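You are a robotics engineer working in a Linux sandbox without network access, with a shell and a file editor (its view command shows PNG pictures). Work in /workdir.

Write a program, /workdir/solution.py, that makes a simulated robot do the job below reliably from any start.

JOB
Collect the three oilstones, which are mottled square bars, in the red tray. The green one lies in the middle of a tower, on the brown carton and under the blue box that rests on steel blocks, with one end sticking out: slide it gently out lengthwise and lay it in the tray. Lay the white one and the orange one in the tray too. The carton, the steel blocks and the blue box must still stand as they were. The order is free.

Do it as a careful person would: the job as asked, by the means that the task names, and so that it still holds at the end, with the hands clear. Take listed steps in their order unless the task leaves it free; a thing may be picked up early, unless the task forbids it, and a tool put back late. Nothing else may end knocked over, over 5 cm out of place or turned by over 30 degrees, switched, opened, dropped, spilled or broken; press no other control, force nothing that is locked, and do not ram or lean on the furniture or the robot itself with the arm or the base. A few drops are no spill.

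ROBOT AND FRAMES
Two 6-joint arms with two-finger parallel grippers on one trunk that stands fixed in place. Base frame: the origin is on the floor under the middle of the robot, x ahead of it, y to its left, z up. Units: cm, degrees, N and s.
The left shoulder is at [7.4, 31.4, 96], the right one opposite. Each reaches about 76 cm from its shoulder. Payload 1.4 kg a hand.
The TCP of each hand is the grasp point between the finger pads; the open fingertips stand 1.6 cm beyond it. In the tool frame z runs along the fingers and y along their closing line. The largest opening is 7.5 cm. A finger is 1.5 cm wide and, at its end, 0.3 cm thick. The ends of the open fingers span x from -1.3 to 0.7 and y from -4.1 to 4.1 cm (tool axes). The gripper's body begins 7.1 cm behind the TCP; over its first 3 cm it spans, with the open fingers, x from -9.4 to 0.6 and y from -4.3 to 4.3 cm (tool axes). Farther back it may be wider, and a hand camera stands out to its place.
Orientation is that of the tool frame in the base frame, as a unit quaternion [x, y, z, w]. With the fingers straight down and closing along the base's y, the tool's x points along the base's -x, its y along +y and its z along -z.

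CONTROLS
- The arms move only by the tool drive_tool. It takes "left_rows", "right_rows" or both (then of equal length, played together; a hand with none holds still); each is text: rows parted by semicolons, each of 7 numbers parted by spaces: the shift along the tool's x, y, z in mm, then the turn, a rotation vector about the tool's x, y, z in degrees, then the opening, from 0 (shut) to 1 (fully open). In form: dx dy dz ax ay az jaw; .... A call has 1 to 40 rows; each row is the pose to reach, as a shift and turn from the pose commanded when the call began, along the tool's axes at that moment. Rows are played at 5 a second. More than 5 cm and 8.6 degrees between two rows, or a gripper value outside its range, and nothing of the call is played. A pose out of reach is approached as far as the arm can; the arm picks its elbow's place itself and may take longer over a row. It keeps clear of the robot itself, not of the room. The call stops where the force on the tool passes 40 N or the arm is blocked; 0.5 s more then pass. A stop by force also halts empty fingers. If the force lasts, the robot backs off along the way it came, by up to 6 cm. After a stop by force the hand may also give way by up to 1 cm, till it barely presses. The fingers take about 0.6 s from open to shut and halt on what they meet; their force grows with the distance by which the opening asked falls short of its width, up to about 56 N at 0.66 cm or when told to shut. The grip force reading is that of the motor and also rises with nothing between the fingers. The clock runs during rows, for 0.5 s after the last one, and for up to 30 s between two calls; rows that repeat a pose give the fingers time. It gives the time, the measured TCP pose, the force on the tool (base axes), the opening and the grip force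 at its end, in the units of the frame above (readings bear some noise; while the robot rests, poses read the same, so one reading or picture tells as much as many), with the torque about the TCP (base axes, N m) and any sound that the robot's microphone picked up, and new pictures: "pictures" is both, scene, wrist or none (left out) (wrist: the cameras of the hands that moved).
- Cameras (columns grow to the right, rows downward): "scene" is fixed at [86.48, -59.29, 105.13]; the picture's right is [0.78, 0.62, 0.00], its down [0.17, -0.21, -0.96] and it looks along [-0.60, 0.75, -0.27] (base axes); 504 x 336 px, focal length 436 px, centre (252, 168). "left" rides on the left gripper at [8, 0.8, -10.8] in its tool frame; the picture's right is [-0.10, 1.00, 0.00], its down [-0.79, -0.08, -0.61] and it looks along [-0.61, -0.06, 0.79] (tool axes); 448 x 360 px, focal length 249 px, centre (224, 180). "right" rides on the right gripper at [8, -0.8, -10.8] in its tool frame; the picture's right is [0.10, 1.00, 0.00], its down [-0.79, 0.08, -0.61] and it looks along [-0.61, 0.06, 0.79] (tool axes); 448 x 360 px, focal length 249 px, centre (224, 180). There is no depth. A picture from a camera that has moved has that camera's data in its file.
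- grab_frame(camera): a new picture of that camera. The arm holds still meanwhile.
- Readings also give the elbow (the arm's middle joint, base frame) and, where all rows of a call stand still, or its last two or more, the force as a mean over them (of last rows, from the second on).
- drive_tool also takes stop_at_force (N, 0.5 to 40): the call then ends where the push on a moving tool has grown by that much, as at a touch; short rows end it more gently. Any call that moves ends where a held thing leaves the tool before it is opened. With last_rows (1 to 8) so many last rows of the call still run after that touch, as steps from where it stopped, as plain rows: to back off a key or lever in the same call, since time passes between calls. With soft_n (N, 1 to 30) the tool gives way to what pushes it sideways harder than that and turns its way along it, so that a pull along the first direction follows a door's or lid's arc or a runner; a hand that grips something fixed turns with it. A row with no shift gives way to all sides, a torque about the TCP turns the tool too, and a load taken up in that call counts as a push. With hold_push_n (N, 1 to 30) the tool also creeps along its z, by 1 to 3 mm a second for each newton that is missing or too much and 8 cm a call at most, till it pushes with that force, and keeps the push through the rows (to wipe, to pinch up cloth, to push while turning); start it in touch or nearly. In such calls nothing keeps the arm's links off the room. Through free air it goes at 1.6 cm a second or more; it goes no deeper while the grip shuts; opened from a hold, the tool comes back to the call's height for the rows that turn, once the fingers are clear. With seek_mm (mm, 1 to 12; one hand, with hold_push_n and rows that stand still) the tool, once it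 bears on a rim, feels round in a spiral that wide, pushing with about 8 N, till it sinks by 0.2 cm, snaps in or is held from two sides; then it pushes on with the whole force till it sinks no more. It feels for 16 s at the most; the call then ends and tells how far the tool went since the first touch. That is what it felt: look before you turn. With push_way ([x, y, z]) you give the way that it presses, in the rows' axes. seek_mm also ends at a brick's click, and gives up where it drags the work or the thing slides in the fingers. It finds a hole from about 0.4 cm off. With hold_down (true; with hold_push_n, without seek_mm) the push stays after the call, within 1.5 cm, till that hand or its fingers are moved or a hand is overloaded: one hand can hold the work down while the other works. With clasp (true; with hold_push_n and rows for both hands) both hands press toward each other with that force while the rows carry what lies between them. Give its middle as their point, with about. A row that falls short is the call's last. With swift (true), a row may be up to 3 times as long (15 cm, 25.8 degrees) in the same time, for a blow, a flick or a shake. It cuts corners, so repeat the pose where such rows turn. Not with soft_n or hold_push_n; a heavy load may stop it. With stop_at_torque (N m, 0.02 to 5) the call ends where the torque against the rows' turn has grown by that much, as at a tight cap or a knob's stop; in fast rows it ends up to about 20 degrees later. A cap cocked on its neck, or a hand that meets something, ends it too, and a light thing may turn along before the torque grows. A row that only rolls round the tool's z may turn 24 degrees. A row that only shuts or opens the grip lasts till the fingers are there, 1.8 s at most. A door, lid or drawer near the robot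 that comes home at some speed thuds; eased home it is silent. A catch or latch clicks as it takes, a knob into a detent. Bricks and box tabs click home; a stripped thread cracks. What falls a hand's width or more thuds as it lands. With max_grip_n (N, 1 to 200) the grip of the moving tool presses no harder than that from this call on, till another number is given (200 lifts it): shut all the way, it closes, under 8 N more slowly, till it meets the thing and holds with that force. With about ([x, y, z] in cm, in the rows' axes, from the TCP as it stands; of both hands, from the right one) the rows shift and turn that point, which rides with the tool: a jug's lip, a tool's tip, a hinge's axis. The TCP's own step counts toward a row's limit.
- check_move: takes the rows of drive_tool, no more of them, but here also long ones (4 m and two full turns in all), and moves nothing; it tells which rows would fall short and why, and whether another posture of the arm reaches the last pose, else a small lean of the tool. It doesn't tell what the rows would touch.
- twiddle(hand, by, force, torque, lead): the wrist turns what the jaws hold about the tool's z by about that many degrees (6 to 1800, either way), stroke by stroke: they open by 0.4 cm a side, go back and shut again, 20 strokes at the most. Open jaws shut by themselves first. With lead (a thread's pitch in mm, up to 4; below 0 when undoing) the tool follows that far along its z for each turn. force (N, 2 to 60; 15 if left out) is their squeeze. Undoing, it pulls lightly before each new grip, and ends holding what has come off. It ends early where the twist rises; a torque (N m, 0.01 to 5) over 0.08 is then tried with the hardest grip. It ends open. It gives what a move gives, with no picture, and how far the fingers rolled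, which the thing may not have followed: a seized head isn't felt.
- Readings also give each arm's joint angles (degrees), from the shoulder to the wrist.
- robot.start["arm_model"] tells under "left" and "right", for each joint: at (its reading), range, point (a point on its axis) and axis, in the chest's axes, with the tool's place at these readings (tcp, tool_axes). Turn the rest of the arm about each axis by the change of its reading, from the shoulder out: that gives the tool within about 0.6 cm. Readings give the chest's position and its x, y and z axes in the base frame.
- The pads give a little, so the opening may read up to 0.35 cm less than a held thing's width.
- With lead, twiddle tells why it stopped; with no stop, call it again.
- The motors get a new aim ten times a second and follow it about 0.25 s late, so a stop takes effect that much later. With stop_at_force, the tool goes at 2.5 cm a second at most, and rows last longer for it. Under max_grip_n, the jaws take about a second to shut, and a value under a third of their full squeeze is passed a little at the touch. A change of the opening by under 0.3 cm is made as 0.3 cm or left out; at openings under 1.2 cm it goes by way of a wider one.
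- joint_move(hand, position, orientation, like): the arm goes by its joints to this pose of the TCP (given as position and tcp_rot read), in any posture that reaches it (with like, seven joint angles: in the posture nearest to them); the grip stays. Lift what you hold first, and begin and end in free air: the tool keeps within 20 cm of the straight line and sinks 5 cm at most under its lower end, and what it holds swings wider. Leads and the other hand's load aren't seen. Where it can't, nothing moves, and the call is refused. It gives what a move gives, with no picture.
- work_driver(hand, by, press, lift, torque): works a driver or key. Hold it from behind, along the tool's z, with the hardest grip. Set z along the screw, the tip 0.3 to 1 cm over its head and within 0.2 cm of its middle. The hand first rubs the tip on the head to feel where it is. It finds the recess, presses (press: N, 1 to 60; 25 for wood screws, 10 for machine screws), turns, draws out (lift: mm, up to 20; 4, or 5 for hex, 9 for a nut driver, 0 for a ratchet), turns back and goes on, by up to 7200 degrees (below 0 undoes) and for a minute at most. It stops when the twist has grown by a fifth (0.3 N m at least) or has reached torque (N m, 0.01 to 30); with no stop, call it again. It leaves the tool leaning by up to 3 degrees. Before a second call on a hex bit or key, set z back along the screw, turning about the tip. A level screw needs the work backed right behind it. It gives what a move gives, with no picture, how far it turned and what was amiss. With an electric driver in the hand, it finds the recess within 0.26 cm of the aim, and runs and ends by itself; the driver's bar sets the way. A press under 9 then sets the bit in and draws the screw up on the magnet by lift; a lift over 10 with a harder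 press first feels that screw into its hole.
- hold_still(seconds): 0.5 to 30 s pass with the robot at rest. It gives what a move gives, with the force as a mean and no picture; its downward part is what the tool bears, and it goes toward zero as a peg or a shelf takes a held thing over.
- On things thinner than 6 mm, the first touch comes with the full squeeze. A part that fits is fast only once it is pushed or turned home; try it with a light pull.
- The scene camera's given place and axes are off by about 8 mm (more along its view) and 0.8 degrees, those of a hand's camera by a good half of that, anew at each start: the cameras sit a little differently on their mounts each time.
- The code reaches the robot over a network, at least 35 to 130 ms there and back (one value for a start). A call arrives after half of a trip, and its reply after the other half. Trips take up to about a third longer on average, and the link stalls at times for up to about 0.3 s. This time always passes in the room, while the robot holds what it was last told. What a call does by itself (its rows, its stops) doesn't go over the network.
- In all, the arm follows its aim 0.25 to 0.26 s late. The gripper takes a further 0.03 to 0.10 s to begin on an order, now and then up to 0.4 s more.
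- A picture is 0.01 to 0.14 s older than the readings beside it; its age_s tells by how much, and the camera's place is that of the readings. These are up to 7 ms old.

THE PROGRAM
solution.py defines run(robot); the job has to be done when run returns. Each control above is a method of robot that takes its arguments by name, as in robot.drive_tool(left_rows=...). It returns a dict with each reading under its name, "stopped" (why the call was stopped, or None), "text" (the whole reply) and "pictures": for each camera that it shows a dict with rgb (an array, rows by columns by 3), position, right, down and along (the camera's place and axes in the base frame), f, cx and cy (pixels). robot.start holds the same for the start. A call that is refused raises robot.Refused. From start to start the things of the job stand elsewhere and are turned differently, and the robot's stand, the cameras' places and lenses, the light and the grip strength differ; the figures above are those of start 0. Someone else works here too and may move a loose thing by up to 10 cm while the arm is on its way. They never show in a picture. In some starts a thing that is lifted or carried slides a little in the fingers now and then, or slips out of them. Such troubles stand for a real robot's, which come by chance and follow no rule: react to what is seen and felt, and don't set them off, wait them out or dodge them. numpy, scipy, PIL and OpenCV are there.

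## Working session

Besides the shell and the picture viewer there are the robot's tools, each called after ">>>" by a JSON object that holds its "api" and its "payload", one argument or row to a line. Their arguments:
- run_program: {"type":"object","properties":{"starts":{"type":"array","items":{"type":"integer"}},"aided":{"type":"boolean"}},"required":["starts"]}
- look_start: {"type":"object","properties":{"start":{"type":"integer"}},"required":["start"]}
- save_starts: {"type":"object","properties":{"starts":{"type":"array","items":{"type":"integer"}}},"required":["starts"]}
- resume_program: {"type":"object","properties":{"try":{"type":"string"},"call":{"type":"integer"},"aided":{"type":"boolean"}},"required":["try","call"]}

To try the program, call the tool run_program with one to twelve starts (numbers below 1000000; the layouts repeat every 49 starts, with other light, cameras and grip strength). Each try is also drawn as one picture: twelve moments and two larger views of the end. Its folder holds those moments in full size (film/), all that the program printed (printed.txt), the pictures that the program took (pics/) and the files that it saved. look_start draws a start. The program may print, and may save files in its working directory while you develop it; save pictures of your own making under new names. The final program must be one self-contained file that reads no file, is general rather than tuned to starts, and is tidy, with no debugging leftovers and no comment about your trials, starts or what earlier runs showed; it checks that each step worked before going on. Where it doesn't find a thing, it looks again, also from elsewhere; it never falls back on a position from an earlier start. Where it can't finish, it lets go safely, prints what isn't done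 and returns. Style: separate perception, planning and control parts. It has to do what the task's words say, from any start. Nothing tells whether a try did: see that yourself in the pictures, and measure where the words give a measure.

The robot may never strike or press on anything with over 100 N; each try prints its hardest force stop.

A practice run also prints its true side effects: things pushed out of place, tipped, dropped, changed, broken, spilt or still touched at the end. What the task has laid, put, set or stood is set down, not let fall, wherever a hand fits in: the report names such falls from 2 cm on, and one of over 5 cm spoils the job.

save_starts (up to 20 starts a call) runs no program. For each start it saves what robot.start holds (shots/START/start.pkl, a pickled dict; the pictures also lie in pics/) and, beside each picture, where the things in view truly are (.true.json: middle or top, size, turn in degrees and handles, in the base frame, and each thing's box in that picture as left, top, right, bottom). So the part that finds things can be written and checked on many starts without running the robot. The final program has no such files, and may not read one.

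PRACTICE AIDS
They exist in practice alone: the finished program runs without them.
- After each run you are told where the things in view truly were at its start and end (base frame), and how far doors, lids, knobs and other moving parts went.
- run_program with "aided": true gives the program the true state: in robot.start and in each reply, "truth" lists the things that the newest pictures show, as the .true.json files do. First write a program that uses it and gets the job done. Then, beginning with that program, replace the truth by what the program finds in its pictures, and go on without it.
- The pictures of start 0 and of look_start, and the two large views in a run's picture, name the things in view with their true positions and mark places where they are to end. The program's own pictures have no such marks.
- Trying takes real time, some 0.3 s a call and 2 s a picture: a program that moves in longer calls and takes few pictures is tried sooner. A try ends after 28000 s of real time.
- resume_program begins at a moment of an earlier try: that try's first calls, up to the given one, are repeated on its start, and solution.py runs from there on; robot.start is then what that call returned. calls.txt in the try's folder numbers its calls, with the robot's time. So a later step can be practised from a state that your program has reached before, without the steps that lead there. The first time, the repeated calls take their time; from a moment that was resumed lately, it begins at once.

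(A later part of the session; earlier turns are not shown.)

```bash
cd /workdir && sed -n 165,368p src/b_perception.py
```

```text
class World:
    """A Kalman filter over the places of the things and the errors of arms and cameras."""

    def __init__(self, start):
        self.arms = {side: Arm(side, start) for side in SIDES}
        self.scene_pose = camera_pose(start["pictures"]["scene"])
        self.told_mounts = {side: invert(read_pose(start, side)) @ camera_pose(start["pictures"][side])
                            for side in SIDES}
        self.footholds = []
        self.random = np.random.default_rng(0)
        self.things = {name: Thing(name, kind) for name, kind, *_ in
                       TOWER + (("tray", "tray"), ("white", "stone"), ("orange", "stone"))}
        self.tower = [name for name, *_ in TOWER]
        spreads = {"scene": SCENE_SPREAD, **{name: np.zeros(6) for name in self.things}}
        for side in SIDES:
            spreads.update({(side, "joints"): JOINT_SPREAD, (side, "mount"): MOUNT_SPREAD,
                            (side, "wobble"): WOBBLE_SPREAD})
        self.slots = {key: slice(6 * k, 6 * k + 6) for k, key in enumerate(spreads)}
        self.state = np.zeros(6 * len(spreads))
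        self.cov = np.diag(np.concatenate(list(spreads.values())) ** 2)
        self.joints, self.opening = {}, {}
        self.mount_known = dict.fromkeys(SIDES, False)
        self.read(start)
        self._build_tower()
        for name, thing in self.things.items():
            if name not in self.tower:
                thing.anchor = make_pose([*WORKSPACE.mean(0), BENCH_Z + thing.half[2]])
            for other in self.things:
                self.cov[self.slots[name].start + 2, self.slots[other].start + 2] += 0.3 ** 2

    def _build_tower(self):
        foot = make_pose([*WORKSPACE.mean(0), BENCH_Z], TOWER_HEADING * UP)
        common = np.zeros((len(self.state), 3))
        for name, _, place, turn in TOWER:
            anchor = self.things[name].anchor = foot @ make_pose(place, turn * UP)
            slot = self.slots[name]
            common[slot.start:slot.start + 2, :2] = 100 * np.eye(2)
            common[slot, 2] = 4 * np.r_[np.cross(np.radians(UP), origin(anchor) - origin(foot)), UP]
            self.cov[slot, slot] = np.diag(np.array([0.15, 0.15, 0.03, 0, 0, 0.5]) ** 2)
        self.cov += common @ common.T

    # ---- what is believed

    def _locate(self, side, pose):
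        """Takes in a hand's reading; its small posture-bound error fades as it moves."""
        joints = self.arms[side].inverse(pose)[0]
        slot, keep = self.slots[side, "wobble"], np.exp(-np.abs(joints - self.joints.get(side, joints)).max() / 40)
        self.state[slot] *= keep
        self.cov[slot] *= keep
        self.cov[:, slot] *= keep
        self.cov[slot, slot] += np.diag(WOBBLE_SPREAD ** 2) * (1 - keep ** 2)
        self.joints[side] = joints

    def read(self, reply):
        for side in SIDES:
            self._locate(side, read_pose(reply, side))
            self.opening[side] = reply[side + "_grip_width"]

    def picture(self, camera, data):
        if camera in SIDES:
            self._locate(camera, camera_pose(data) @ invert(self.told_mounts[camera]))
        return Picture(camera, data)

    def _part(self, key, state):
        return (self.state if state is None else state)[..., self.slots[key]]

    def tool(self, side, state=None):
        """Where a hand truly is."""
        pose = self.arms[side].forward(self.joints[side] + self._part((side, "joints"), state))
        return nudge(pose, *np.split(self._part((side, "wobble"), state), 2, -1))

    def joint_errors(self, side):
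        return self._part((side, "joints"), None)

    def readings_for(self, side, poses):
        """The joint readings at which a hand is truly at these poses."""
        shift, turn = np.split(self._part((side, "wobble"), None), 2)
        return self.arms[side].inverse(nudge(poses, -shift, -turn))[0] - self.joint_errors(side)

    def camera(self, name, state=None):
        if name == "scene":
            return nudge(self.scene_pose, *np.split(self._part(name, state), 2, -1))
        mount = nudge(MOUNTS[name], *np.split(self._part((name, "mount"), state), 2, -1))
        return self.tool(name, state) @ mount

    def pose(self, name, state=None):
        thing, (shift, turn) = self.things[name], np.split(self._part(name, state), 2, -1)
        if thing.holder:
            return self.tool(thing.holder, state) @ make_pose(shift, turn) @ thing.anchor
        return nudge(nudge(thing.anchor, turn=turn * UP), shift, turn * (1 - UP))

    def put(self, name, pose, spread, holder=None):
        """Starts afresh with a thing, at a pose in the room or fixed to a hand."""
        thing, slot = self.things[name], self.slots[name]
        thing.anchor = invert(self.tool(holder)) @ pose if holder else pose
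        thing.holder, thing.known = holder, True
        self.state[slot] = self.cov[slot] = self.cov[:, slot] = 0
        self.cov[slot, slot] = np.diag(np.square(spread))
        if name in self.tower:
            self.tower.remove(name)

    def place_of(self, name):
        return origin(self.pose(name))

    def held(self):
        return next((name for name, thing in self.things.items() if thing.holder), None)

    def grip(self, name, side, pose):
        """Notes that a hand has closed on a stone, which then lies square between the pads."""
        local = invert(self.tool(side)) @ pose
        across = np.sign(local[1, 1]) * Y
        along = unit(local[:3, 0] * (1 - Y))
        local = axes_pose(origin(local) * (1 - Y), along, across, np.cross(along, across))
        self.put(name, self.tool(side) @ local, GRIPPED_SPREAD, side)

    def release(self, name):
        """Notes that a stone has left the hand and come to lie flat on what is below it."""
        pose = self.pose(name)
        floor = self.bench_height()
        for below, rise in (("tray", TRAY_FLOOR), ("carton", SIZES["carton"][2])):
            if (np.abs(origin(invert(self.pose(below)) @ pose)) < self.things[below].half)[:2].all():
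                floor += rise
        self.put(name, make_pose([*origin(pose)[:2], floor + STONE_WIDTH / 2], heading(pose) * UP), LAID_SPREAD)

    def forget(self, name):
        self.put(name, make_pose([*WORKSPACE.mean(0), self.bench_height() + STONE_WIDTH / 2]), LAID_SPREAD)
        self.things[name].known = False

    def in_tower(self, name):
        """Whether some of a stone is still over the carton."""
        ends = carry(invert(self.pose("carton")) @ self.pose(name), np.outer((-1, 1), X) * STONE_LENGTH / 2)
        return bool((box_distance(ends - (6, 0, 6.25)[2] * UP, np.array([8, 7, 2])) < 0.5).any())

    @contextmanager
    def without(self, name):
        """For a while, leaves a thing out of account."""
        thing = self.things[name]
        known, thing.known = thing.known, False
        yield
        thing.known = known

    def load(self, side):
        """The pose of what a hand holds, in its tool frame, or None."""
        for name, thing in self.things.items():
            if thing.holder == side:
                return invert(self.tool(side)) @ self.pose(name)
        return None

    def bench_height(self):
        return origin(self.pose("tray"))[2] - self.things["tray"].half[2]

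    def in_tray(self, name):
        """Whether a stone is believed to lie flat on the tray's floor."""
        thing, tray = self.things[name], self.things["tray"]
        corners = carry(invert(self.pose("tray")) @ self.pose(name), CORNERS * thing.half)
        inside = (np.abs(corners[:, :2]) < tray.half[:2] - TRAY_WALL + 0.5).all()
        low = corners[:, 2].max() < TRAY_FLOOR - tray.half[2] + STONE_WIDTH + 1.0
        return thing.known and not thing.holder and inside and low

    def bench_points(self):
        points = grid(np.arange(WORKSPACE[0, 0], WORKSPACE[1, 0]), np.arange(WORKSPACE[0, 1], WORKSPACE[1, 1]), (self.bench_height(),))
        return points[self.on_bench(points)]

    def on_bench(self, points):
        hull = cv2.convexHull(np.float32(self.footholds + [p + [12, 0] for p in self.footholds]))
        flat = points.reshape(-1, 3)
        return np.array([cv2.pointPolygonTest(hull, (float(p[0]), float(p[1])), False) >= 0 for p in flat]).reshape(points.shape[:-1])

    # ---- fitting models to a picture

    def _frame(self, picture, name, state):
        """The pose of a thing, or of the camera's own fingers, in the camera's frame."""
        pose = self.tool(picture.camera, state) if name == "fingers" else self.pose(name, state)
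        return invert(self.camera(picture.camera, state)) @ pose

    def _frame_slopes(self, picture, name, state):
        """How that frame shifts and turns with each number of the state."""
        moved = self._frame(picture, name, state + 1e-3 * np.eye(len(state)))
        slopes = gap(self._frame(picture, name, state), moved).T / 1e-3
        return np.vstack([slopes[:3], np.radians(slopes[3:])])

    def _model_points(self, picture, name, state):
        """The edge points of a thing that the camera can see, and the share that they make up."""
        frame = self._frame(picture, name, state)
        if name == "fingers":
            points, ways, edges, outward = finger_points(self.opening[picture.camera])
            return (points, ways, edges, np.ones(len(points), bool), outward), 1.0
        points, ways, edges, outline = self.things[name].edge_points(origin(invert(frame)), picture.focal)
        if not len(points):
            return (points, ways, edges, outline, points), 0.0
        local = carry(frame, points)
        keep = sample(picture.clear, picture.project(local)) > 0.99
        for other in self.things.values():
            beside = other.known or (other.name in self.tower and name in self.tower)
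            if beside and other.name != name and other.kind != "tray":
                back = invert(self._frame(picture, other.name, state))
                keep &= ~box_hides(origin(back), carry(back, local), other.half - 0.05)
        return tuple(part[keep] for part in (points, ways, edges, outline, points)), keep.mean()

    def _measure(self, picture, name, frame, model, width):
        """Looks across each model edge for an edge in the picture: slopes, offsets, confidence."""
        points, ways, _, outline, outward = model
        local, rotation = carry(frame, points), frame[:3, :3]
```

```bash
cd /workdir && cat src/c_planning.py
```

```text
# ==============================================================================
# Planning
# ==============================================================================

# A finger's edges in tool axes: x, thickness, z.
FINGER_EDGES = np.array([
    [0.65, 0.3, 1.65], [0.65, 0.42, 0.6], [0.65, 0.55, -0.4], [0.65, 0.8, -1.4], [0.65, 1.25, -2.5],
    [0.65, 1.7, -3.6], [0.65, 2.3, -5.2], [-0.75, 0.3, 1.6], [-1.5, 0.3, 0.7], [-2.3, 0.3, -0.3],
    [-3.1, 0.3, -1.3], [-4.0, 0.4, -2.3], [-5.0, 0.6, -3.4], [-7.0, 1.0, -4.7], [-9.4, 2.2, -5.7]])
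# Balls (x, y, z, radius) that stand for the gripper's rail, its body and its camera.
BODY_BALLS = np.vstack([grid((-8.4, -4.4, -0.4), (-3.4, 0, 3.4), (-8.0,), (1.3,)),
                        grid((-4.4,), (0,), (-11, -14.5, -18), (3.4,)),
                        [[8.7, 0, -11.7, 2.0], [4.0, 0, -11.5, 1.5]]])
ROBOT_BEAM = (make_pose([2, 0, 80]), np.array([14.0, 50.0, 11.0]))
PARKED = {"left": (24, 45, 99), "right": (24, -45, 99)}
GAZE = unit(np.array([-0.34, 0.0, 0.94]))

TIP_GAP = 0.55          # of the fingertips above what the stone lies on
RELEASE_OPENING = 3.3
APPROACH = (7, 3, 0)    # distances from a grasp at which the hand stops to look
LIFT = 4.2              # of a carried stone above its place
PULL = 12.0             # of the green stone out of the tower
MIN_SLACK, MIN_ROOM = 0.45, 0.2
REGRASP_COST = 5.0

Pick = namedtuple("Pick", "side offset grasp opening")
Place = namedtuple("Place", "pose in_tray")    # a pose in the tray's frame or in the room


def hand_balls(opening):
    """Balls that stand for a hand; they grow with the doubt far from the fingertips."""
    edges = np.vstack([FINGER_EDGES, FINGER_EDGES[FINGER_EDGES[:, 2] > -1.5] * [1, 0, 1]])
    fingers = np.vstack([(edges + opening / 2 * Y) * [1, sign, 1] for sign in (1, -1)])
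    balls = np.vstack([np.c_[fingers, np.zeros(len(fingers))], BODY_BALLS])
    balls[:, 3] += 0.03 * np.maximum(np.hypot(balls[:, 0], balls[:, 2]) - 3, 0)
    return balls


def stone_outline(heights):
    half = STONE_WIDTH / 2
    return grid(np.linspace(-0.5, 0.5, 9) * STONE_LENGTH, (-half, half), heights)


def grasp_family():
    """Poses of the tool on a lying stone, in the stone's frame, and what speaks against each."""
    along, tilt, flip = grid((-5.1, -4, -2, 0, 2, 4), (-28, -20, -10, 0, 12, 24, 33, 40, 45), (0, 180)).T
    turned, balls = spin(Y, tilt) @ spin(X, 180), hand_balls(STONE_WIDTH)
    lowest = (carry(turned, balls[:, :3])[..., 2] - balls[:, 3]).min(-1)
    grasps = nudge(turned, np.c_[along, 0 * along, TIP_GAP - STONE_WIDTH / 2 - lowest])
    pad = grid(np.arange(-2.9, 0.6, 0.2), (0,), np.arange(-1.3, 1.6, 0.2))
    pad = pad[pad[:, 0] > 0.8 * pad[:, 2] - 2.0]
    area = 0.04 * (box_distance(carry(grasps, pad), np.array(SIZES["stone"]) / 2) < 0).sum(-1)
    cost = 0.15 * np.abs(along) + 4 / np.maximum(area, 0.1) + (tilt / 40) ** 2
    return (spin(UP, flip) @ grasps)[area > 2], cost[area > 2]


def skews(in_tower):
    """Turns (and their costs) by which closing pads may bring a stone into line with them."""
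    if in_tower:
        turns = grid((0, -8, 8, -90, 90), (0,), (0,))
    else:
        turns = grid((0, -12, 12), (0,), (0, -20, 20, -36, 36))
    return spin(UP, turns[:, 2]) @ spin(X, turns[:, 0]), (
        0.14 * (np.abs(turns[:, 0]) % 90) + 0.07 * np.abs(turns[:, 2]))


def leans():
    """Poses (and their costs) in which a stone may be let go, relative to lying flat."""
    turns = np.array([[0, 0, 0], [12, 0, 0], [-12, 0, 0], [25, 0, 0], [-25, 0, 0],
                      [0, 10, 0], [0, -10, 0]], float)
    poses = make_pose(turn=turns)
    lowest = carry(poses, CORNERS * np.array(SIZES["stone"]) / 2)[..., 2].min(-1)
    return nudge(poses, np.outer(-lowest - STONE_WIDTH / 2, UP)), np.abs(turns) @ [0.12, 0.3, 0]


def straight(start, end, step=2.5, turn=5.5):
    change = gap(start, end)
    count = int(max(np.divide(span(change), (step, turn)))) + 1
    return nudge(start, *np.split(np.outer(np.arange(1, count + 1) / count, change), 2, -1))


def swung(arm, start, end):
    """The path on which all joints turn evenly."""
    first, last = arm.inverse(start)[0], arm.inverse(end)[0]
    fine = arm.forward(np.linspace(first, last, 13))
    lengths, angles = span(gap(fine[:-1], fine[1:]))
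    count = int(12 * max(lengths.max() / 2.5, angles.max() / 5.5)) + 1
    return arm.forward(np.linspace(first, last, count + 1)[1:])


def facing_down(bearing, outward=0, sideways=0, roll=0):
    """A tool pose with the fingers down and the camera toward the robot, then tilted and rolled."""
    return spin(UP, bearing) @ spin(Y, 180 - outward) @ spin(X, sideways) @ spin(UP, roll)


class Planner:
    """Chooses viewpoints, grasps, places and paths from what the world model believes."""

    def __init__(self, world):
        self.world = world
        self.grasps, self.grasp_costs = grasp_family()
        self.random = np.random.default_rng(1)
        self.eyes = []

    # ---- reach and room

    def _obstacles(self):
        boxes = [ROBOT_BEAM]
        if not self.world.things["carton"].known:
            boxes.append((make_pose([60, 0, BENCH_Z]), np.array([35, 60, TOWER_HEIGHT])))
        for name, thing in self.world.things.items():
            if not thing.known or thing.holder:
                continue
            pose = self.world.pose(name)
            if thing.kind != "tray":
                boxes.append((pose, thing.half))
                continue
            for axis, sign in itertools.product((X, Y), (-1, 1)):
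                wall = pose @ make_pose(sign * axis * (thing.half - TRAY_WALL / 2))
                boxes.append((wall, thing.half * (1 - axis) + axis * TRAY_WALL / 2))
        return boxes

    def _clearance(self, points, radii):
        """Distances (up to 5) of sets of balls from the things, and from the bench."""
        room = np.full(points.shape[:-1], 5.0)
        for pose, half in self._obstacles():
            near = (np.abs(points - origin(pose)) < np.abs(pose[:3, :3]) @ half + 5 + radii[:, None]).all(-1)
            distance = box_distance(carry(invert(pose), points[near]), half)
            room[near] = np.minimum(room[near], distance - np.broadcast_to(radii, near.shape)[near])
        return room.min(-1), (points[..., 2] - radii).min(-1) - self.world.bench_height()

    def _room(self, side, tools, opening, load=None):
        """Clearance of an arm, with a stone if that is given in the tool's frame."""
        arm, balls = self.world.arms[side], hand_balls(opening)
        if load is not None:
            corners = carry(load, stone_outline((-STONE_WIDTH / 2, STONE_WIDTH / 2)))
            balls = np.vstack([balls, np.c_[corners, np.zeros(len(corners))]])
        _, elbow, link = arm.chain(arm.inverse(tools)[0])
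        wrist = carry(link, np.array([[0, 0, 0], [arm.LINK, 0, 0], [arm.LINK, 0, 4]]))
        fore = wrist[..., :1, :] + (elbow[..., None, :] - wrist[..., :1, :]) * [[0.25], [0.5]]
        points = np.concatenate([carry(tools, balls[:, :3]), wrist, fore], -2)
        return self._clearance(points, np.r_[balls[:, 3], np.full(5, 4.2)])

    def _slack(self, side, tools):
        return self.world.arms[side].slack(tools, self.world.joint_errors(side))

    def _rate(self, side, tools, opening, shifts, backs=()):
        """The cost of working at each tool pose, with shifts in the room and steps back from it."""
        costs = np.full(tools.shape[:-2], np.inf)
        good = self._slack(side, tools) > MIN_SLACK
        poses = tools[good][:, None]
        poses = np.concatenate([nudge(poses, shifts), poses @ make_pose(np.outer(backs, -UP))], 1)
        slack = self._slack(side, poses).min(-1)
        room, height = self._room(side, poses[slack > MIN_SLACK], opening)
        good[good] = slack > MIN_SLACK
        room = np.where(height.min(-1) > 0.1, room.min(-1), 0)
        costs[good] = np.where(room > MIN_ROOM, 1.5 / (slack[slack > MIN_SLACK] + 0.3)
                               + 0.7 / np.clip(room, MIN_ROOM, 2), np.inf)
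        return costs

    # ---- paths and viewpoints

    def _margin(self, side, path, load):
        joints = self.world.arms[side].inverse(path)[0]
        if self._slack(side, path[1:]).min() < 0.1 or np.abs(np.diff(joints, axis=0)).max() > 14:
            return -np.inf
        return np.minimum(*self._room(side, path, self.world.opening[side], load)).min()

    def route(self, side, goal):
        """A clear path from the hand to a pose, as direct as can be, or None."""
        arm, start, load = self.world.arms[side], self.world.tool(side), self.world.load(side)
        ends = np.minimum(*self._room(side, np.array([start, goal]), self.world.opening[side], load))
        needed = min(ends.min() - 0.3, 2.5 if load is None else 1.3)
        first, last = arm.inverse(start)[0], arm.inverse(goal)[0]
        shares, scatter = self.random.random((2, 400, 1))
        vias = first + (last - first) * shares + self.random.normal(size=(400, 6)) * 35 * scatter
        detours = np.linalg.norm(vias - first, axis=1) + np.linalg.norm(vias - last, axis=1)
        vias = arm.forward(vias[np.argsort(detours)])
        paths = itertools.chain(
            [straight(start, goal), swung(arm, start, goal)],
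            (np.vstack([swung(arm, start, via), swung(arm, via, goal)])
             for via in vias[self._slack(side, vias) > MIN_SLACK]))
        for path in paths:
            if self._margin(side, np.vstack([start[None], path]), load) > needed:
                return path
        return None

    def parked(self, side):
        x, y, _ = PARKED[side] - self.world.arms[side].base
        return nudge(facing_down(np.degrees(np.arctan2(y, x))), PARKED[side])

    def viewpoint(self, side, target):
        """A pose well above the things from which a hand's camera sees a point, from a new side."""
        arm, count = self.world.arms[side], 800
        x, y, _ = target - arm.base
        angles = self.random.uniform(-1, 1, (4, count)) * [[25], [45], [30], [100]]
        turned = facing_down(*(angles + [[np.degrees(np.arctan2(y, x))], [20], [0], [0]]))
        gaze = turned[:, :3, :3] @ GAZE
        distance = self.random.uniform(24, 55, count)
        eyes = target - gaze * distance[:, None]
        tools = nudge(turned, eyes - turned[:, :3, :3] @ origin(MOUNTS[side]))
        room, height = self._room(side, tools, FULL_OPENING)
        good = (self._slack(side, tools) > 2) & (room > 4) & (height > TOWER_HEIGHT + 1.5)
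        costs = distance / 25 + 3 * gaze[:, 2]
        for eye, direction in self.eyes:
            costs += np.exp(-np.linalg.norm(eyes - eye, axis=1) / 12 - np.linalg.norm(gaze - direction, axis=1))
        for name in ("box", "carton"):
            if self.world.things[name].known:
                back = invert(self.world.pose(name))
                costs += 3 * box_hides(carry(back, eyes), carry(back, target[None]), self.world.things[name].half)
        if not good.any():
            return None
        best = np.where(good, costs, np.inf).argmin()
        self.eyes.append((eyes[best], gaze[best]))
        return tools[best]

    # ---- where a stone may be laid

    def _spots(self, poses, name):
        """The clearance of a stone at each of these poses from the other things."""
        outline = stone_outline((0,))
        with self.world.without(name):
            return self._clearance(carry(poses, outline), np.zeros(len(outline)))[0]

    def tray_slots(self, name):
        """Poses in the tray for a stone, at costs that heed the room left for the others."""
        tray = self.world.things["tray"]
        x, y, turn = grid(np.arange(-7, 7.1, 1), np.arange(-5, 5.1, 1), np.arange(-90, 90, 15)).T
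        height = TRAY_FLOOR - tray.half[2] + STONE_WIDTH / 2
        local = make_pose(np.c_[x, y, height + 0 * x], np.outer(turn, UP))
        inside = (np.abs(carry(local, stone_outline((0,)))[..., :2]) < tray.half[:2] - TRAY_WALL).all((1, 2))
        poses = self.world.pose("tray") @ local[inside]
        room = self._spots(poses, name)
        poses, costs = poses[room > 0.4], 1.2 / np.minimum(room[room > 0.4], 2.5)
        others = sum(not self.world.in_tray(other) for other in STONES if other != name)
        if others and len(poses):
            tools = poses[:, None] @ self.grasps
            slack = np.maximum(*(self._slack(side, tools) for side in SIDES))
            reach = np.where(slack > MIN_SLACK, self.grasp_costs + 1.5 / (np.abs(slack) + 0.3), 12).min(1)
            worth = np.exp(-costs - reach)
            between = carry(invert(poses)[:, None] @ poses, stone_outline((0,))[::2] * [1, 0, 0])
            apart = box_distance(between, self.world.things[name].half).min(-1) - STONE_WIDTH / 2
            apart = np.minimum(apart, apart.T)
            fits = np.where(apart > 0.7, np.exp(-2.5 / np.maximum(apart, 0.7)), 0)
            choices = fits * worth
            left = choices.sum(1) if others == 1 else (choices @ fits * choices).sum(1)
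            costs = costs + np.log((left.max() + 1e-20) / (left + 1e-20))
        keep = np.argsort(costs)[:200]
        return poses[keep], costs[keep]

    def bench_spots(self, name):
        """Poses on the free bench where a stone can wait for another grasp."""
        points = self.world.bench_points()
        points = points[np.linalg.norm(points[:, :2] - [6, 0], axis=1) < 62]
        points = points[self.random.integers(len(points), size=600)]
        poses = make_pose(points + STONE_WIDTH / 2 * UP, np.outer(self.random.uniform(-90, 90, 600), UP))
        room = self._spots(poses, name)
        good = (room > 1.5) & self.world.on_bench(carry(poses, grid((-5, 0, 5), (-2, 2), (0,)))).all(-1)
        return poses[good][:200], 2 / room[good][:200]

    def _laying(self, name, side, grasps, poses, costs, leaning):
        """Costs of laying a stone at each pose with each grasp, and the poses of release."""
        tilts, tilt_costs = (part[:None if leaning else 1] for part in leans())
        poses = (poses[:, None] @ tilts).reshape(-1, 4, 4)
        with self.world.without(name):
            rates = self._rate(side, poses[:, None] @ grasps, RELEASE_OPENING, np.outer((0, LIFT), UP))
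        return poses, rates + np.add.outer(costs, tilt_costs).reshape(-1, 1)

    def _onward(self, name, spots, slots):
        """The cost of taking a stone from each spot on the bench into the tray."""
        totals = np.full(len(spots), 30.0)
        for side in SIDES:
            laying = self._laying(name, side, self.grasps, *slots, False)[1].min(0, initial=np.inf)
            useful = np.argsort(laying + self.grasp_costs)[:30]
            with self.world.without(name):
                rates = self._rate(side, spots[:, None] @ self.grasps[useful], 5.2, np.outer((0, LIFT), UP))
            totals = np.minimum(totals, (rates + (laying + self.grasp_costs)[useful]).min(1))
        return totals + REGRASP_COST

    def _goals(self, name):
        """Where a stone may go next, with costs: into the tray, or else onto the bench."""
        slots = self.tray_slots(name)
        yield slots, True
        spots, costs = self.bench_spots(name)
        yield (spots, costs + self._onward(name, spots, slots)), False

    # ---- taking and laying

    def way_off(self, name):
        """The direction in which a stone comes free."""
        return -self.world.pose("box")[:3, 0] if self.world.in_tower(name) else UP

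    def slide(self, name):
        """Poses for the green stone on its way out, clear of the steel blocks and barely on the carton."""
        way, stone = self.way_off(name), self.world.pose(name)
        middle = (self.world.place_of("near steel") + self.world.place_of("far steel")) / 2
        middle[2] = self.world.place_of("carton")[2] + (SIZES["carton"][2] + STONE_WIDTH) / 2 + 0.25
        out = (origin(stone) - middle) @ way
        upright = make_pose(middle, heading(self.world.pose("box")) * UP)
        local = invert(upright) @ stone
        line = upright @ spin(X, np.degrees(np.arctan2(local[2, 1], local[1, 1])))
        distances = [d for d in (7, 8, 9, 10, 11.5, 13, 15, 16.5, 6.1 + PULL) if d > out + 0.4]
        return nudge(line, np.outer(distances, way))

    def tool_over(self, name, place, height):
        """The tool's pose with the held stone at some height over its place."""
        pose = self.world.pose("tray") @ place.pose if place.in_tray else place.pose
        return nudge(pose @ invert(self.world.load(self.world.things[name].holder)), height * UP)

    def still_good(self, name, place, tool, height):
        """Whether a place can still be used after a new look, from the tool pose that was meant for it."""
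        side = self.world.things[name].holder
        distance, angle = span(gap(tool, self.tool_over(name, place, height)))
        final = self.tool_over(name, place, 0)
        room = self._room(side, final, STONE_WIDTH, self.world.load(side))[0]
        near = distance < 0.9 + 0.25 * height and angle < 8 + height
        return near and room > 0 and self._slack(side, final) > 0.15

    def _takings(self, name, side):
        """The grasps with which a hand can take a stone: number, cost and how it is done."""
        stone, in_tower, way = self.world.pose(name), self.world.in_tower(name), self.way_off(name)
        shifts = np.outer((PULL / 2, PULL) if in_tower else (LIFT,), way)
        turns, turn_costs = skews(in_tower)
        pivots = make_pose(origin(self.grasps) * X)
        offsets = pivots @ turns[:, None] @ invert(pivots)
        rise = np.abs(turns[:, None, 2, 1:2])
        offsets = nudge(offsets, np.where(rise > 0.9, 0.35 * UP, 0.25 * Y) if in_tower else 2.2 * rise * UP)
        openings = (FULL_OPENING, 5.4, 4.2)
        costs = np.array([self._rate(side, stone @ offsets @ self.grasps, opening, shifts, APPROACH)
                          + 1.5 / (opening - STONE_WIDTH - 0.5) for opening in openings]) + turn_costs[:, None] + self.grasp_costs
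        for number in range(len(self.grasps)):
            opening, turn = np.unravel_index(costs[..., number].argmin(), costs.shape[:2])
            if np.isfinite(costs[opening, turn, number]):
                pick = Pick(side, offsets[turn, number], self.grasps[number], openings[opening])
                yield costs[opening, turn, number], pick

    def pick(self, name, unrest=0.0):
        """How best to take a stone so that it gets into the tray, or None."""
        takings = {side: list(self._takings(name, side)) for side in SIDES}
        best, lowest = None, np.inf
        for goals, in_tray in self._goals(name):
            for side, options in takings.items():
                if options and len(goals[0]):
                    grasps = np.array([pick.grasp for _, pick in options])
                    costs = self._laying(name, side, grasps, *goals, len(options) < 12)[1].min(0)
                    costs += [cost + unrest * self.random.random() for cost, _ in options]
                    if costs.min() < lowest:
                        best, lowest = options[costs.argmin()][1], costs.min()
            if lowest < 14:
                break
        self.cost = lowest
        return best

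    def places(self, name):
        """Where to let go of a held stone, the best places first."""
        side = self.world.things[name].holder
        grasp, options = invert(self.world.load(side))[None], []
        for goals, in_tray in self._goals(name):
            poses, costs = self._laying(name, side, grasp, *goals, True)
            poses = invert(self.world.pose("tray")) @ poses if in_tray else poses
            options += [(cost, Place(pose, in_tray)) for pose, (cost,) in zip(poses, costs) if cost < np.inf]
            options.sort(key=lambda option: option[0])
            if options and options[0][0] < 11:
                break
        self.cost = options[0][0] if options else np.inf
        return [place for _, place in options[:8]]
```

```bash
cd /workdir && cat src/d_control.py src/e_job.py dev/rec.py dev/look.py dev/zoom.py dev/t_plan.py dev/pt.py
```

```text
# ==============================================================================
# Control
# ==============================================================================

JOINT_FRICTION = np.array([0.17, 0.7, 0.45, 0.38, 0.4, 0.3])   # usual lag behind the aim
ROWS_PER_CALL = 40
HELD_WIDTH = (1.9, 3.0)


class Setback(Exception):
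    """A step did not work; the job takes stock and goes on from what is then the case."""


class Hand:
    """Drives one hand to true poses, making up for the friction in its joints."""

    def __init__(self, robot, world, side):
        self.robot, self.world, self.side = robot, world, side
        self.arm = world.arms[side]
        self.aim = read_pose(robot.start, side)
        self.jaw = world.opening[side] / FULL_OPENING
        self.lags = np.outer((-1, 1), JOINT_FRICTION)

    def _play(self, poses):
        for first in range(0, len(poses), ROWS_PER_CALL):
            part = poses[first:first + ROWS_PER_CALL]
            changes = gap(np.eye(4), invert(self.aim) @ part) * [10, 10, 10, 1, 1, 1]
            rows = "; ".join(" ".join(f"{value:.3f}" for value in (*change, min(self.jaw, 1)))
                             for change in changes)
            reply = self.robot.drive_tool(**{self.side + "_rows": rows})
            self.world.read(reply)
            self.aim = read_pose(reply, self.side) if reply["stopped"] else part[-1]
            if reply["stopped"]:
                raise Setback(f"the {self.side} hand was stopped: {reply['stopped']}")

    def _lag(self):
        return self.arm.inverse(self.aim)[0] - self.world.joints[self.side]

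    def follow(self, path):
        """Runs along a path, leading each joint by the lag that it last showed in that direction."""
        joints = np.vstack([self.world.joints[self.side], self.world.readings_for(self.side, path)])
        travel = joints[-1] - joints[max(0, len(joints) - 4)]
        way = np.sign(travel) * (np.abs(travel) > 0.05)
        lead = self.lags.mean(0) + 0.4 * way * (self.lags[1] - self.lags[0])
        lead = np.where(np.abs(travel) > 2, lead, way * np.maximum(way * lead, way * self._lag()))
        lead = np.clip(np.where(way == 0, self._lag(), lead), -3 * JOINT_FRICTION, 3 * JOINT_FRICTION)
        poses = [self.aim, *self.arm.forward(joints[1:] + lead)]
        self._play(np.vstack([straight(a, b, 4.5, 8) for a, b in zip(poses, poses[1:])]))
        shown = np.clip(self._lag(), -2 * JOINT_FRICTION, 2 * JOINT_FRICTION)
        self.lags += 0.5 * (shown - self.lags) * (np.outer((-1, 1), travel) > 1.2)

    def settle(self, goal, tolerance=0.15, tries=4):
        """Corrects the hand's pose till it is at the goal; gives the distance that is left."""
        for _ in range(tries):
            distance, angle = span(gap(self.world.tool(self.side), goal))
            if distance < tolerance and angle < 5 * tolerance:
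                break
            self.follow(goal[None])
        return span(gap(self.world.tool(self.side), goal))[0]

    def glide(self, goal, step=1.0):
        self.follow(straight(self.world.tool(self.side), goal, step))

    def shift(self, vector, step=1.0):
        self.glide(nudge(self.world.tool(self.side), vector), step)

    def open(self, width):
        if abs(width / FULL_OPENING - self.jaw) > 0.02:
            self.jaw = width / FULL_OPENING
            self._play(np.array([self.aim] * 2))

    def shut(self):
        """Closes the fingers by stages, so that they meet a stone softly."""
        for width in (4.4, 3.4, 2.7, 0):
            if width < self.jaw * FULL_OPENING:
                self.open(width)

    def holding(self):
        return self.jaw == 0 and HELD_WIDTH[0] < self.world.opening[self.side] < HELD_WIDTH[1]


# ==============================================================================
# The job
# ==============================================================================

MAX_STEPS = 45


class Job:
    """Decides on the next step from what is believed, carries it out and checks it."""

    def __init__(self, robot):
        self.robot = robot
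        self.world = World(robot.start)
        self.planner = Planner(self.world)
        self.hands = {side: Hand(robot, self.world, side) for side in SIDES}
        self.active = None
        self.way_out = None
        self.failures = dict.fromkeys(STONES, 0)

    # ---- moving and looking

    def look(self, camera, sought=(), tumbled=False):
        data = self.robot.grab_frame(camera=camera)["pictures"][camera]
        return self.world.observe(self.world.picture(camera, data), sought, tumbled)

    def travel(self, side, goal):
        path = self.planner.route(side, goal)
        if path is None:
            raise Setback(f"no clear path for the {side} hand")
        self.hands[side].follow(path)

    def park(self, side):
        self.travel(side, self.planner.parked(side))

    def use(self, side):
        """Gives the bench over to one hand."""
        if self.active not in (None, side):
            self.park(self.active)
        self.active = side
        return self.hands[side]

    def view(self, side, target, sought, tumbled=False):
        """Looks at a point from above; gives what was seen."""
        pose = self.planner.viewpoint(side, target)
        if pose is None:
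            return []
        self.use(side).open(FULL_OPENING)
        self.travel(side, pose)
        return self.look(side, sought, tumbled)

    def nearer_side(self, point):
        return "left" if point[1] > (-12 if self.active == "left" else 12) else "right"

    def missing(self):
        return [name for name, thing in self.world.things.items() if not thing.known]

    def survey(self):
        """Finds the things, and lets each hand's camera see enough to calibrate its arm."""
        self.look("scene", ["carton", "tray"])
        for side in SIDES:
            self.park(side)
        tray, tower = (self.world.place_of(name) for name in ("tray", "green"))
        between = (tray + tower) / 2 * (1 - UP) + BENCH_Z * UP
        for side, target in (("left", between), ("left", tower), ("left", tray),
                             ("right", between), ("right", tray), ("right", tray - 20 * Y)):
            self.view(side, target, self.missing())

    def search(self):
        """Looks all over the bench for what is missing."""
        for target in self.planner.random.permutation(grid((45, 65), (-35, -12, 12, 33), (BENCH_Z,))):
            self.view(self.nearer_side(target), target, self.missing(), tumbled=True)
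            if not self.missing():
                return
        self.look("scene", self.missing())

    def find_again(self, name):
        """Looks for a stone round where it was, from several sides."""
        target = self.world.place_of(name)
        for _ in range(3):
            if name in self.view(self.nearer_side(target), target, [name, "tray"], tumbled=True):
                return
        self.world.forget(name)

    # ---- taking a stone

    def approach(self, name, pick):
        """Comes up to a stone by stages and looks at each; gives whether it stayed put."""
        hand, planned = self.use(pick.side), self.world.pose(name)
        hand.open(pick.opening)
        for distance in APPROACH:
            goal = self.world.pose(name) @ pick.offset @ pick.grasp @ make_pose(-distance * UP)
            if distance == APPROACH[0]:
                self.travel(pick.side, goal)
            else:
                self.way_out = goal[:3, 2] * (distance - APPROACH[0])
                hand.glide(goal)
            if hand.settle(goal, 0.15 + 0.04 * distance) > 0.8:
                raise Setback(f"the {pick.side} hand did not get to the {name} stone")
            if name not in self.look(pick.side, [name]):
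                if distance:
                    self.doubted.add(name)
                    return False
            elif max(np.divide(span(gap(planned, self.world.pose(name))), (1.5, 8))) > 1:
                return False
        hand.settle(self.world.pose(name) @ pick.offset @ pick.grasp)
        return True

    def take(self, name):
        pick = self.planner.pick(name, unrest=1.5 * self.failures[name])
        self.failures[name] += 1
        if pick is None:
            self.failures[name] += 1
            self.doubted.add(name)
            raise Setback(f"no grasp for the {name} stone is in reach")
        if not self.approach(name, pick):
            raise Setback(f"the {name} stone is not where it was")
        hand, taken = self.hands[pick.side], self.world.pose(name) @ pick.offset
        hand.shut()
        if not hand.holding():
            self.doubted.add(name)
            raise Setback(f"the fingers missed the {name} stone")
        self.world.grip(name, pick.side, taken)
        self.way_out = None
        if not self.world.in_tower(name):
            hand.shift(LIFT * UP)

    def slide_out(self, name):
        """Draws the held stone out of the tower along its length, in short and checked steps."""
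        side = self.world.things[name].holder
        hand = self.hands[side]
        self.look(side, [name])
        for pose in self.planner.slide(name):
            goal = pose @ invert(self.world.load(side))
            hand.glide(goal, 0.4)
            if hand.settle(goal, 0.3, 2) > 1.0 or not hand.holding():
                raise Setback(f"the {name} stone does not follow the hand")

    # ---- laying it down

    def lay(self, name):
        side = self.world.things[name].holder
        hand = self.hands[side]
        self.look(side, [name])
        for place in self.planner.places(name):
            path = self.planner.route(side, self.planner.tool_over(name, place, LIFT))
            if path is not None:
                break
        else:
            raise Setback(f"no place for the {name} stone is in reach")
        hand.follow(path)
        for height in (LIFT, 0.15):
            goal = self.planner.tool_over(name, place, height)
            if height < LIFT:
                self.way_out = LIFT * UP
                hand.glide(goal, 0.6)
            if hand.settle(goal, 0.25, 2) > 1.0 or not hand.holding():
                raise Setback(f"the {name} stone did not get to its place")
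            self.look(side, [name, "tray"])
            if not self.planner.still_good(name, place, goal, height):
                raise Setback(f"the place for the {name} stone has changed")
        hand.open(RELEASE_OPENING)
        self.world.release(name)
        self.way_out = None
        hand.shift(3 * UP, 0.7)
        hand.open(FULL_OPENING)
        hand.shift(4 * UP)
        if name not in self.look(side, [name]):
            self.doubted.add(name)

    # ---- the whole

    def take_stock(self):
        """After a setback: notes a lost stone and backs away from close quarters."""
        way_out, self.way_out = self.way_out, None
        if self.active is None:
            return
        hand, held = self.hands[self.active], self.world.held()
        if held and not hand.holding():
            way_out = self.planner.way_off(held) * 5
            self.world.release(held)
            self.doubted.add(held)
        if hand.jaw == 0 and not hand.holding():
            hand.open(4.2)
        if way_out is not None:
            hand.shift(way_out)

    def confirm(self):
        """Checks from above that all stones lie in the tray."""
        target, seen = self.world.place_of("tray"), set()
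        for _ in range(3):
            seen |= set(self.view(self.nearer_side(target), target, ["tray", *STONES]))
            if seen >= {"tray", *STONES}:
                break
        self.doubted |= set(STONES) - seen
        return not self.doubted and not self.undone()

    def undone(self):
        return [name for name in STONES if not self.world.in_tray(name)]

    def step(self):
        """Does what comes next; gives whether the job is done."""
        held = self.world.held()
        if held and not self.hands[self.active].holding():
            raise Setback(f"the {held} stone slipped out")
        if held:
            (self.slide_out if self.world.in_tower(held) else self.lay)(held)
        elif self.doubted:
            self.find_again(self.doubted.pop())
        elif self.missing():
            self.search()
        elif self.undone():
            self.take(min(self.undone(), key=lambda name: self.failures[name] // 3))
        else:
            return self.confirm()
        return False

    def work(self):
        self.doubted = set()
        self.survey()
        for _ in range(MAX_STEPS):
            try:
                if self.step():
                    break
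            except Setback as setback:
                print(setback)
                self.take_stock()
        if self.active:
            self.park(self.active)
        print("not done:", self.undone())


def run(robot):
    Job(robot).work()


# ---- dev recorder
import pickle, time, traceback
LOG = []; NOTES = []; CALLS = []; SNAPS = []
np.set_printoptions(precision=2, suppress=True, linewidth=170)
def note(*a): NOTES.append('%d: ' % len(CALLS) + ' '.join(str(x) for x in a))
_find = World._find; _conv = convincing; FITS = []; EVENTS = []
def convincing(fit, thing):
    FITS.append(fit); return _conv(fit, thing)
def find(w, pic, names, *a):
    FITS.clear(); r = _find(w, pic, names, *a); f = r or max(FITS, key=Fit.merit, default=None)
    if f: LOG.append('%s%s%s %.2f/%.2f/%.1f/%.0f' % ('' if r else '!', names[0][0], '+' if f.moved else '', f.match, f.contrast, f.seen, f.surprise))
    return r
World._find = find
def event(name, make):
    f = getattr(World, name)
    def g(w, *a):
        EVENTS.append((name, *make(w, *a))); return f(w, *a)
    setattr(World, name, g)
event('read', lambda w, r: ({k: v for k, v in r.items() if k != 'pictures'},))
event('grip', lambda w, n, side, pose: (n, side, invert(w.pose(n)) @ pose))
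event('release', lambda w, n: (n,)); event('forget', lambda w, n: (n,))
def terr(w, name, T):
    P = w.pose(name); k = {'stone': 'oilstone', 'tray': 'reject tray', 'box': 'spares box', 'carton': 'carton'}[w.things[name].kind]
    c = [(np.array(t.get('centre') or np.add(t['top'], [0, 0, .7])), t['yaw']) for t in T or [] if t['name'] == k]
    if not c: return None
    c, y = min(c, key=lambda a: np.linalg.norm(a[0] - origin(P)))
    return np.r_[origin(P) - c, (heading(P) - y + 90) % 180 - 90]
_obs = World.observe
def observe(w, pic, sought=(), *a, **k):
    import copy
    LOG.clear(); t0 = time.time(); ref = lambda: w.camera('scene') if pic.camera == 'scene' else w.tool(pic.camera)
    before = {n: invert(ref()) @ w.pose(n) for n in w.things}; snap = pickle.dumps(w.__dict__ | {'things': {n: t.__dict__ for n, t in w.things.items()}, 'arms': None})
    f = _obs(w, pic, sought, *a, **k); out = []
    for n in ('box', 'tray', 'white', 'orange', 'green'):
        if n in f:
            d = span(gap(before[n], invert(ref()) @ w.pose(n))); e = terr(w, n, CALLS[-1][2].get('truth'))
            out.append('%s%s d%.1f/%.1f' % (n[0], '*' if w.things[n].holder else '', *d) + ('' if e is None else ' e(%.1f %.1f %.1f %.0f)' % tuple(e)))
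    EVENTS.append(('look', len(SNAPS)))
    SNAPS.append((len(CALLS), snap, pic.camera, list(sought), a, k))
    note('LOOK#%d' % (len(SNAPS) - 1), pic.camera[0], '%.0fs' % (time.time() - t0), '; '.join(out), '|', ' '.join(LOG)); return f
World.observe = observe
def desc(p):
    g = p.grasp; tilt = np.degrees(np.arcsin(-g[2, 0])); s = origin(g)[0] * np.sign(g[0, 0]); r = Rotation.from_matrix(p.offset[:3, :3]).as_euler('ZYX', degrees=True)
    return '%s s%.0f t%.0f%s%s%s' % (p.side[0].upper(), s, tilt, ' r%.0f' % r[2] if abs(r[2]) > 1 else '', ' g%.0f' % r[0] if abs(r[0]) > 1 else '', ' o%.0f' % p.opening if p.opening < 7 else '')
def wrap(cls, name, show):
    f = getattr(cls, name)
    def g(self, *a, **k):
        r = f(self, *a, **k); note(show(self, r, *a)); return r
    setattr(cls, name, g)
wrap(Planner, 'pick', lambda s, r, n, *a: 'PICK %s %s cost %.1f' % (n, r and desc(r), getattr(s, 'cost', 0)))
wrap(Planner, 'places', lambda s, r, n, *a: 'PLACES %s %s cost %.1f' % (n, r and (r[0].in_tray, gap(np.eye(4), r[0].pose)), getattr(s, 'cost', 0)))
wrap(Hand, 'settle', lambda s, r, g, *a: 'settle %s' % gap(g, s.world.tool(s.side)))
wrap(Hand, 'shut', lambda s, r: 'SHUT %.2f' % s.world.opening[s.side])
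_init = Setback.__init__
Setback.__init__ = lambda s, *a: (_init(s, *a), note('SETBACK', *a))[0]
class Recorder:
    def __init__(s, robot): s.robot, s.start, s.Refused = robot, robot.start, robot.Refused
    def __getattr__(s, name):
        def call(**k):
            r = getattr(s.robot, name)(**k); CALLS.append((name, k, r)); return r
        return call
_run = run
def run(robot):
    try: _run(Recorder(robot))
    finally:
        open('notes.txt', 'w').write('\n'.join(NOTES) + '\n'); pickle.dump((robot.start, CALLS, SNAPS, EVENTS), open('log.pkl', 'wb'))
# usage: look.py RUN k k k : redo these looks from their recorded belief with the present code, and draw them
exec(open('/workdir/dev/pt.py').read())
import os
def load(run):
    return pickle.load(open('/workdir/runs/%s/log.pkl'%run,'rb'))
def restore(start,snap):
    w=World(start); d=pickle.loads(snap); th=d.pop('things'); d.pop('arms'); w.__dict__.update(d)
    for n,t in th.items(): w.things[n].__dict__.update(t)
    return w
def redo(L,k):
    start,CALLS,SNAPS=L[:3]; c,snap,cam,sought,a,kw=SNAPS[k]; w=restore(start,snap); d=CALLS[c-1][2]['pictures'][cam]
    pic=Picture(cam,d); LOG.clear(); ref=lambda: w.camera('scene') if cam=='scene' else w.tool(cam)
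    before={n:invert(ref())@w.pose(n) for n in w.things}
    f=w.observe(pic,sought,*a,**kw); T=CALLS[c-1][2].get('truth')
    txt='; '.join('%s%s d%.1f/%.1f'%(n[0],'*' if w.things[n].holder else '',*span(gap(before[n],invert(ref())@w.pose(n))))+(' e(%.1f %.1f %.1f %.0f)'%tuple(terr(w,n,T)) if T else '') for n in ('box','tray','white','orange','green') if n in f)
    return w,pic,d,txt
if __name__=='__main__':
    ims=[]
    for a in sys.argv[1:]:
        if '_' in a: L=load(a); continue
        w,pic,d,txt=redo(L,int(a)); print(a,txt,'|',' '.join(LOG)); ims.append(draw(w,pic,d['rgb'],a))
    mont(ims,min(4,len(ims)),'/workdir/dev/v.png')
# zoom.py RUN name k k.. : zoom on one thing, model points coloured by confidence, with offsets
exec(open('/workdir/dev/look.py').read().split("if __name__")[0])
ims=[]; name=sys.argv[1]
for a in sys.argv[2:]:
    if '_' in a: L=load(a); continue
    w,pic,d,txt=redo(L,int(a)); P=[]
    for n in (w.tower if name=='tower' else [name]):
        m,_=w._model_points(pic,n,w.state)
        if not len(m[0]): continue
        F=w._frame(pic,n,None); sl,off,conf=w._measure(pic,n,F,m,1.0); P.append((pic.project(carry(F,m[0])),conf))
        print(a,n,' '.join('e%d%s n%d c%.2f o%.1f;'%(e,'' if m[3][m[2]==e][0] else 'i',(m[2]==e).sum(),conf[m[2]==e].mean(),np.median(off[m[2]==e])) for e in np.unique(m[2])))
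    px=np.vstack([p for p,_ in P]); conf=np.concatenate([c for _,c in P])
    lo=np.maximum(px.min(0)-12,0).astype(int); hi=(px.max(0)+12).astype(int); crop=d['rgb'][lo[1]:hi[1],lo[0]:hi[0]]
    S=min(640/crop.shape[1],480/crop.shape[0]); im=cv2.resize(crop,None,fx=S,fy=S,interpolation=cv2.INTER_CUBIC)
    for p,c in zip(px,conf): cv2.circle(im,tuple(((p-lo+.5)*S).astype(int)),1,(0,255,255) if c>.5 else (255,255,0),-1)
    cv2.putText(im,a,(3,14),0,0.5,(255,255,0),1); ims.append(im)
mont(ims,min(3,len(ims)),'/workdir/dev/v.png')
exec(open('/workdir/dev/pt.py').read())
from feas import layout
def true_world(n):
    st,tr=layout(n); w=World(start(n))
    for k in w.tower: w.state[w.slots[k]][:2]=st[0][0]-[0.5,-4.1]-WORKSPACE.mean(0); w.things[k].known=True
    for k,(c,y) in zip(('white','orange'),st[1:]): w.put(k,make_pose(np.r_[c,72.25],y*UP),np.zeros(6))
    w.put('tray',make_pose(np.r_[tr[0],72.2],tr[1]*UP),np.zeros(6))
    w.footholds=[origin(w.pose(k))[:2] for k in ('white','orange')]+[p[:2] for k in ('carton','tray') for p in carry(w.pose(k),CORNERS*w.things[k].half*.6)]
    return w
def desc(p):
    g=p.grasp; tilt=np.degrees(np.arcsin(-g[2,0])); s=origin(g)[0]*np.sign(g[0,0]); r=Rotation.from_matrix(p.offset[:3,:3]).as_euler('ZYX',degrees=True)
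    return '%s s%.0f t%.0f%s%s%s'%(p.side[0].upper(),s,tilt,' r%.0f'%r[2] if abs(r[2])>1 else '',' g%.0f'%r[0] if abs(r[0])>1 else '',' o%.0f'%p.opening if p.opening<7 else '')
def settle(w,side,T): w.joints[side]=w.arms[side].inverse(T)[0]
if __name__=='__main__':
 for n in map(int,sys.argv[1:]):
    w=true_world(n); P=Planner(w); out=[]; t0=time.time()
    for name in STONES:
        for k in range(3):
            for sd in SIDES: settle(w,sd,P.parked(sd))
            p=P.pick(name)
            if p is None: out.append(name[0]+': NONE'); break
            c=P.cost; T=w.pose(name)@p.offset@p.grasp; w.opening[p.side]=p.opening
            r1=P.route(p.side,T@make_pose(-7*UP))
            settle(w,p.side,T); tw=w.in_tower(name); way=P.way_off(name); w.put(name,T@invert(p.grasp),np.zeros(6),p.side); w.opening[p.side]=2.5
            settle(w,p.side,nudge(T,way*(PULL if tw else LIFT)))
            pl=P.places(name)
            if not pl: out.append(name[0]+': NOPLACE'); w.things[name].holder=None; w.things[name].known=False; break
            r2=P.route(p.side,P.tool_over(name,pl[0],LIFT)); q=w.pose("tray")@pl[0].pose if pl[0].in_tray else pl[0].pose; lean=np.degrees(np.arccos(min(1,q[2,2])))
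            w.put(name,make_pose(np.r_[origin(q)[:2],72.75 if pl[0].in_tray else 72.25],heading(q)*UP),np.zeros(6))
            out.append('%s:%s>%s%s %.0f%s%s'%(name[0],desc(p),'T' if pl[0].in_tray else '(%.0f,%.0f)'%tuple(origin(q)[:2]),' l%.0f'%lean if lean>1 else '',c,' !R1' if r1 is None else '',' !R2' if r2 is None else ''))
            if pl[0].in_tray: break
    print(n,'ok ' if all(w.in_tray(k) for k in STONES) else 'BAD','%.0fs'%(time.time()-t0),' | '.join(out),flush=True)
import sys,time,pickle; sys.path.insert(0,'/workdir/dev')
import glob
exec(compile(''.join(open(f).read() for f in sorted(glob.glob('/workdir/src/*.py'))),'/workdir/dev/cat.py','exec')); open('/workdir/dev/cat.py','w').write(''.join(open(f).read() for f in sorted(glob.glob('/workdir/src/*.py'))))
from truth import things as truth_things,start
from mont import mont
np.set_printoptions(precision=2,suppress=True,linewidth=190)
def draw(w,pic,rgb,text='',S=1):
    im=cv2.resize(rgb,None,fx=S,fy=S,interpolation=cv2.INTER_CUBIC) if S!=1 else rgb.copy()
    for n,t in w.things.items():
        if not t.known: continue
        m,_=w._model_points(pic,n,w.state)
        if len(m[0]):
            for p in pic.project(carry(w._frame(pic,n,None),m[0])): cv2.circle(im,(int((p[0]+.5)*S),int((p[1]+.5)*S)),0,(0,255,255),-1)
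    cv2.putText(im,text,(3,14),0,0.45,(255,255,0),1); return im
def terr(w,name,T):
    P=w.pose(name); k={'stone':'oilstone','tray':'reject tray','box':'spares box','carton':'carton'}[w.things[name].kind]
    c=[(np.array(t.get('centre') or np.add(t['top'],[0,0,.7])),t['yaw']) for t in T if t['name']==k]
    if not c: return np.zeros(4)
    c,y=min(c,key=lambda a:np.linalg.norm(a[0]-origin(P)))
    return np.r_[origin(P)-c,(heading(P)-y+90)%180-90]
LOG=[]; FITS=[]; _find=World._find; _conv=convincing
def convincing(fit,thing):
    FITS.append(fit); return _conv(fit,thing)
def find(w,pic,names,*a):
    FITS.clear(); r=_find(w,pic,names,*a); f=r or max(FITS,key=Fit.merit,default=None)
    if f: LOG.append('%s%s%s %.2f/%.2f/%.1f/%.0f'%('' if r else '!',names[0][0],'+' if f.moved else '',f.match,f.contrast,f.seen,f.surprise))
    return r
World._find=find
```

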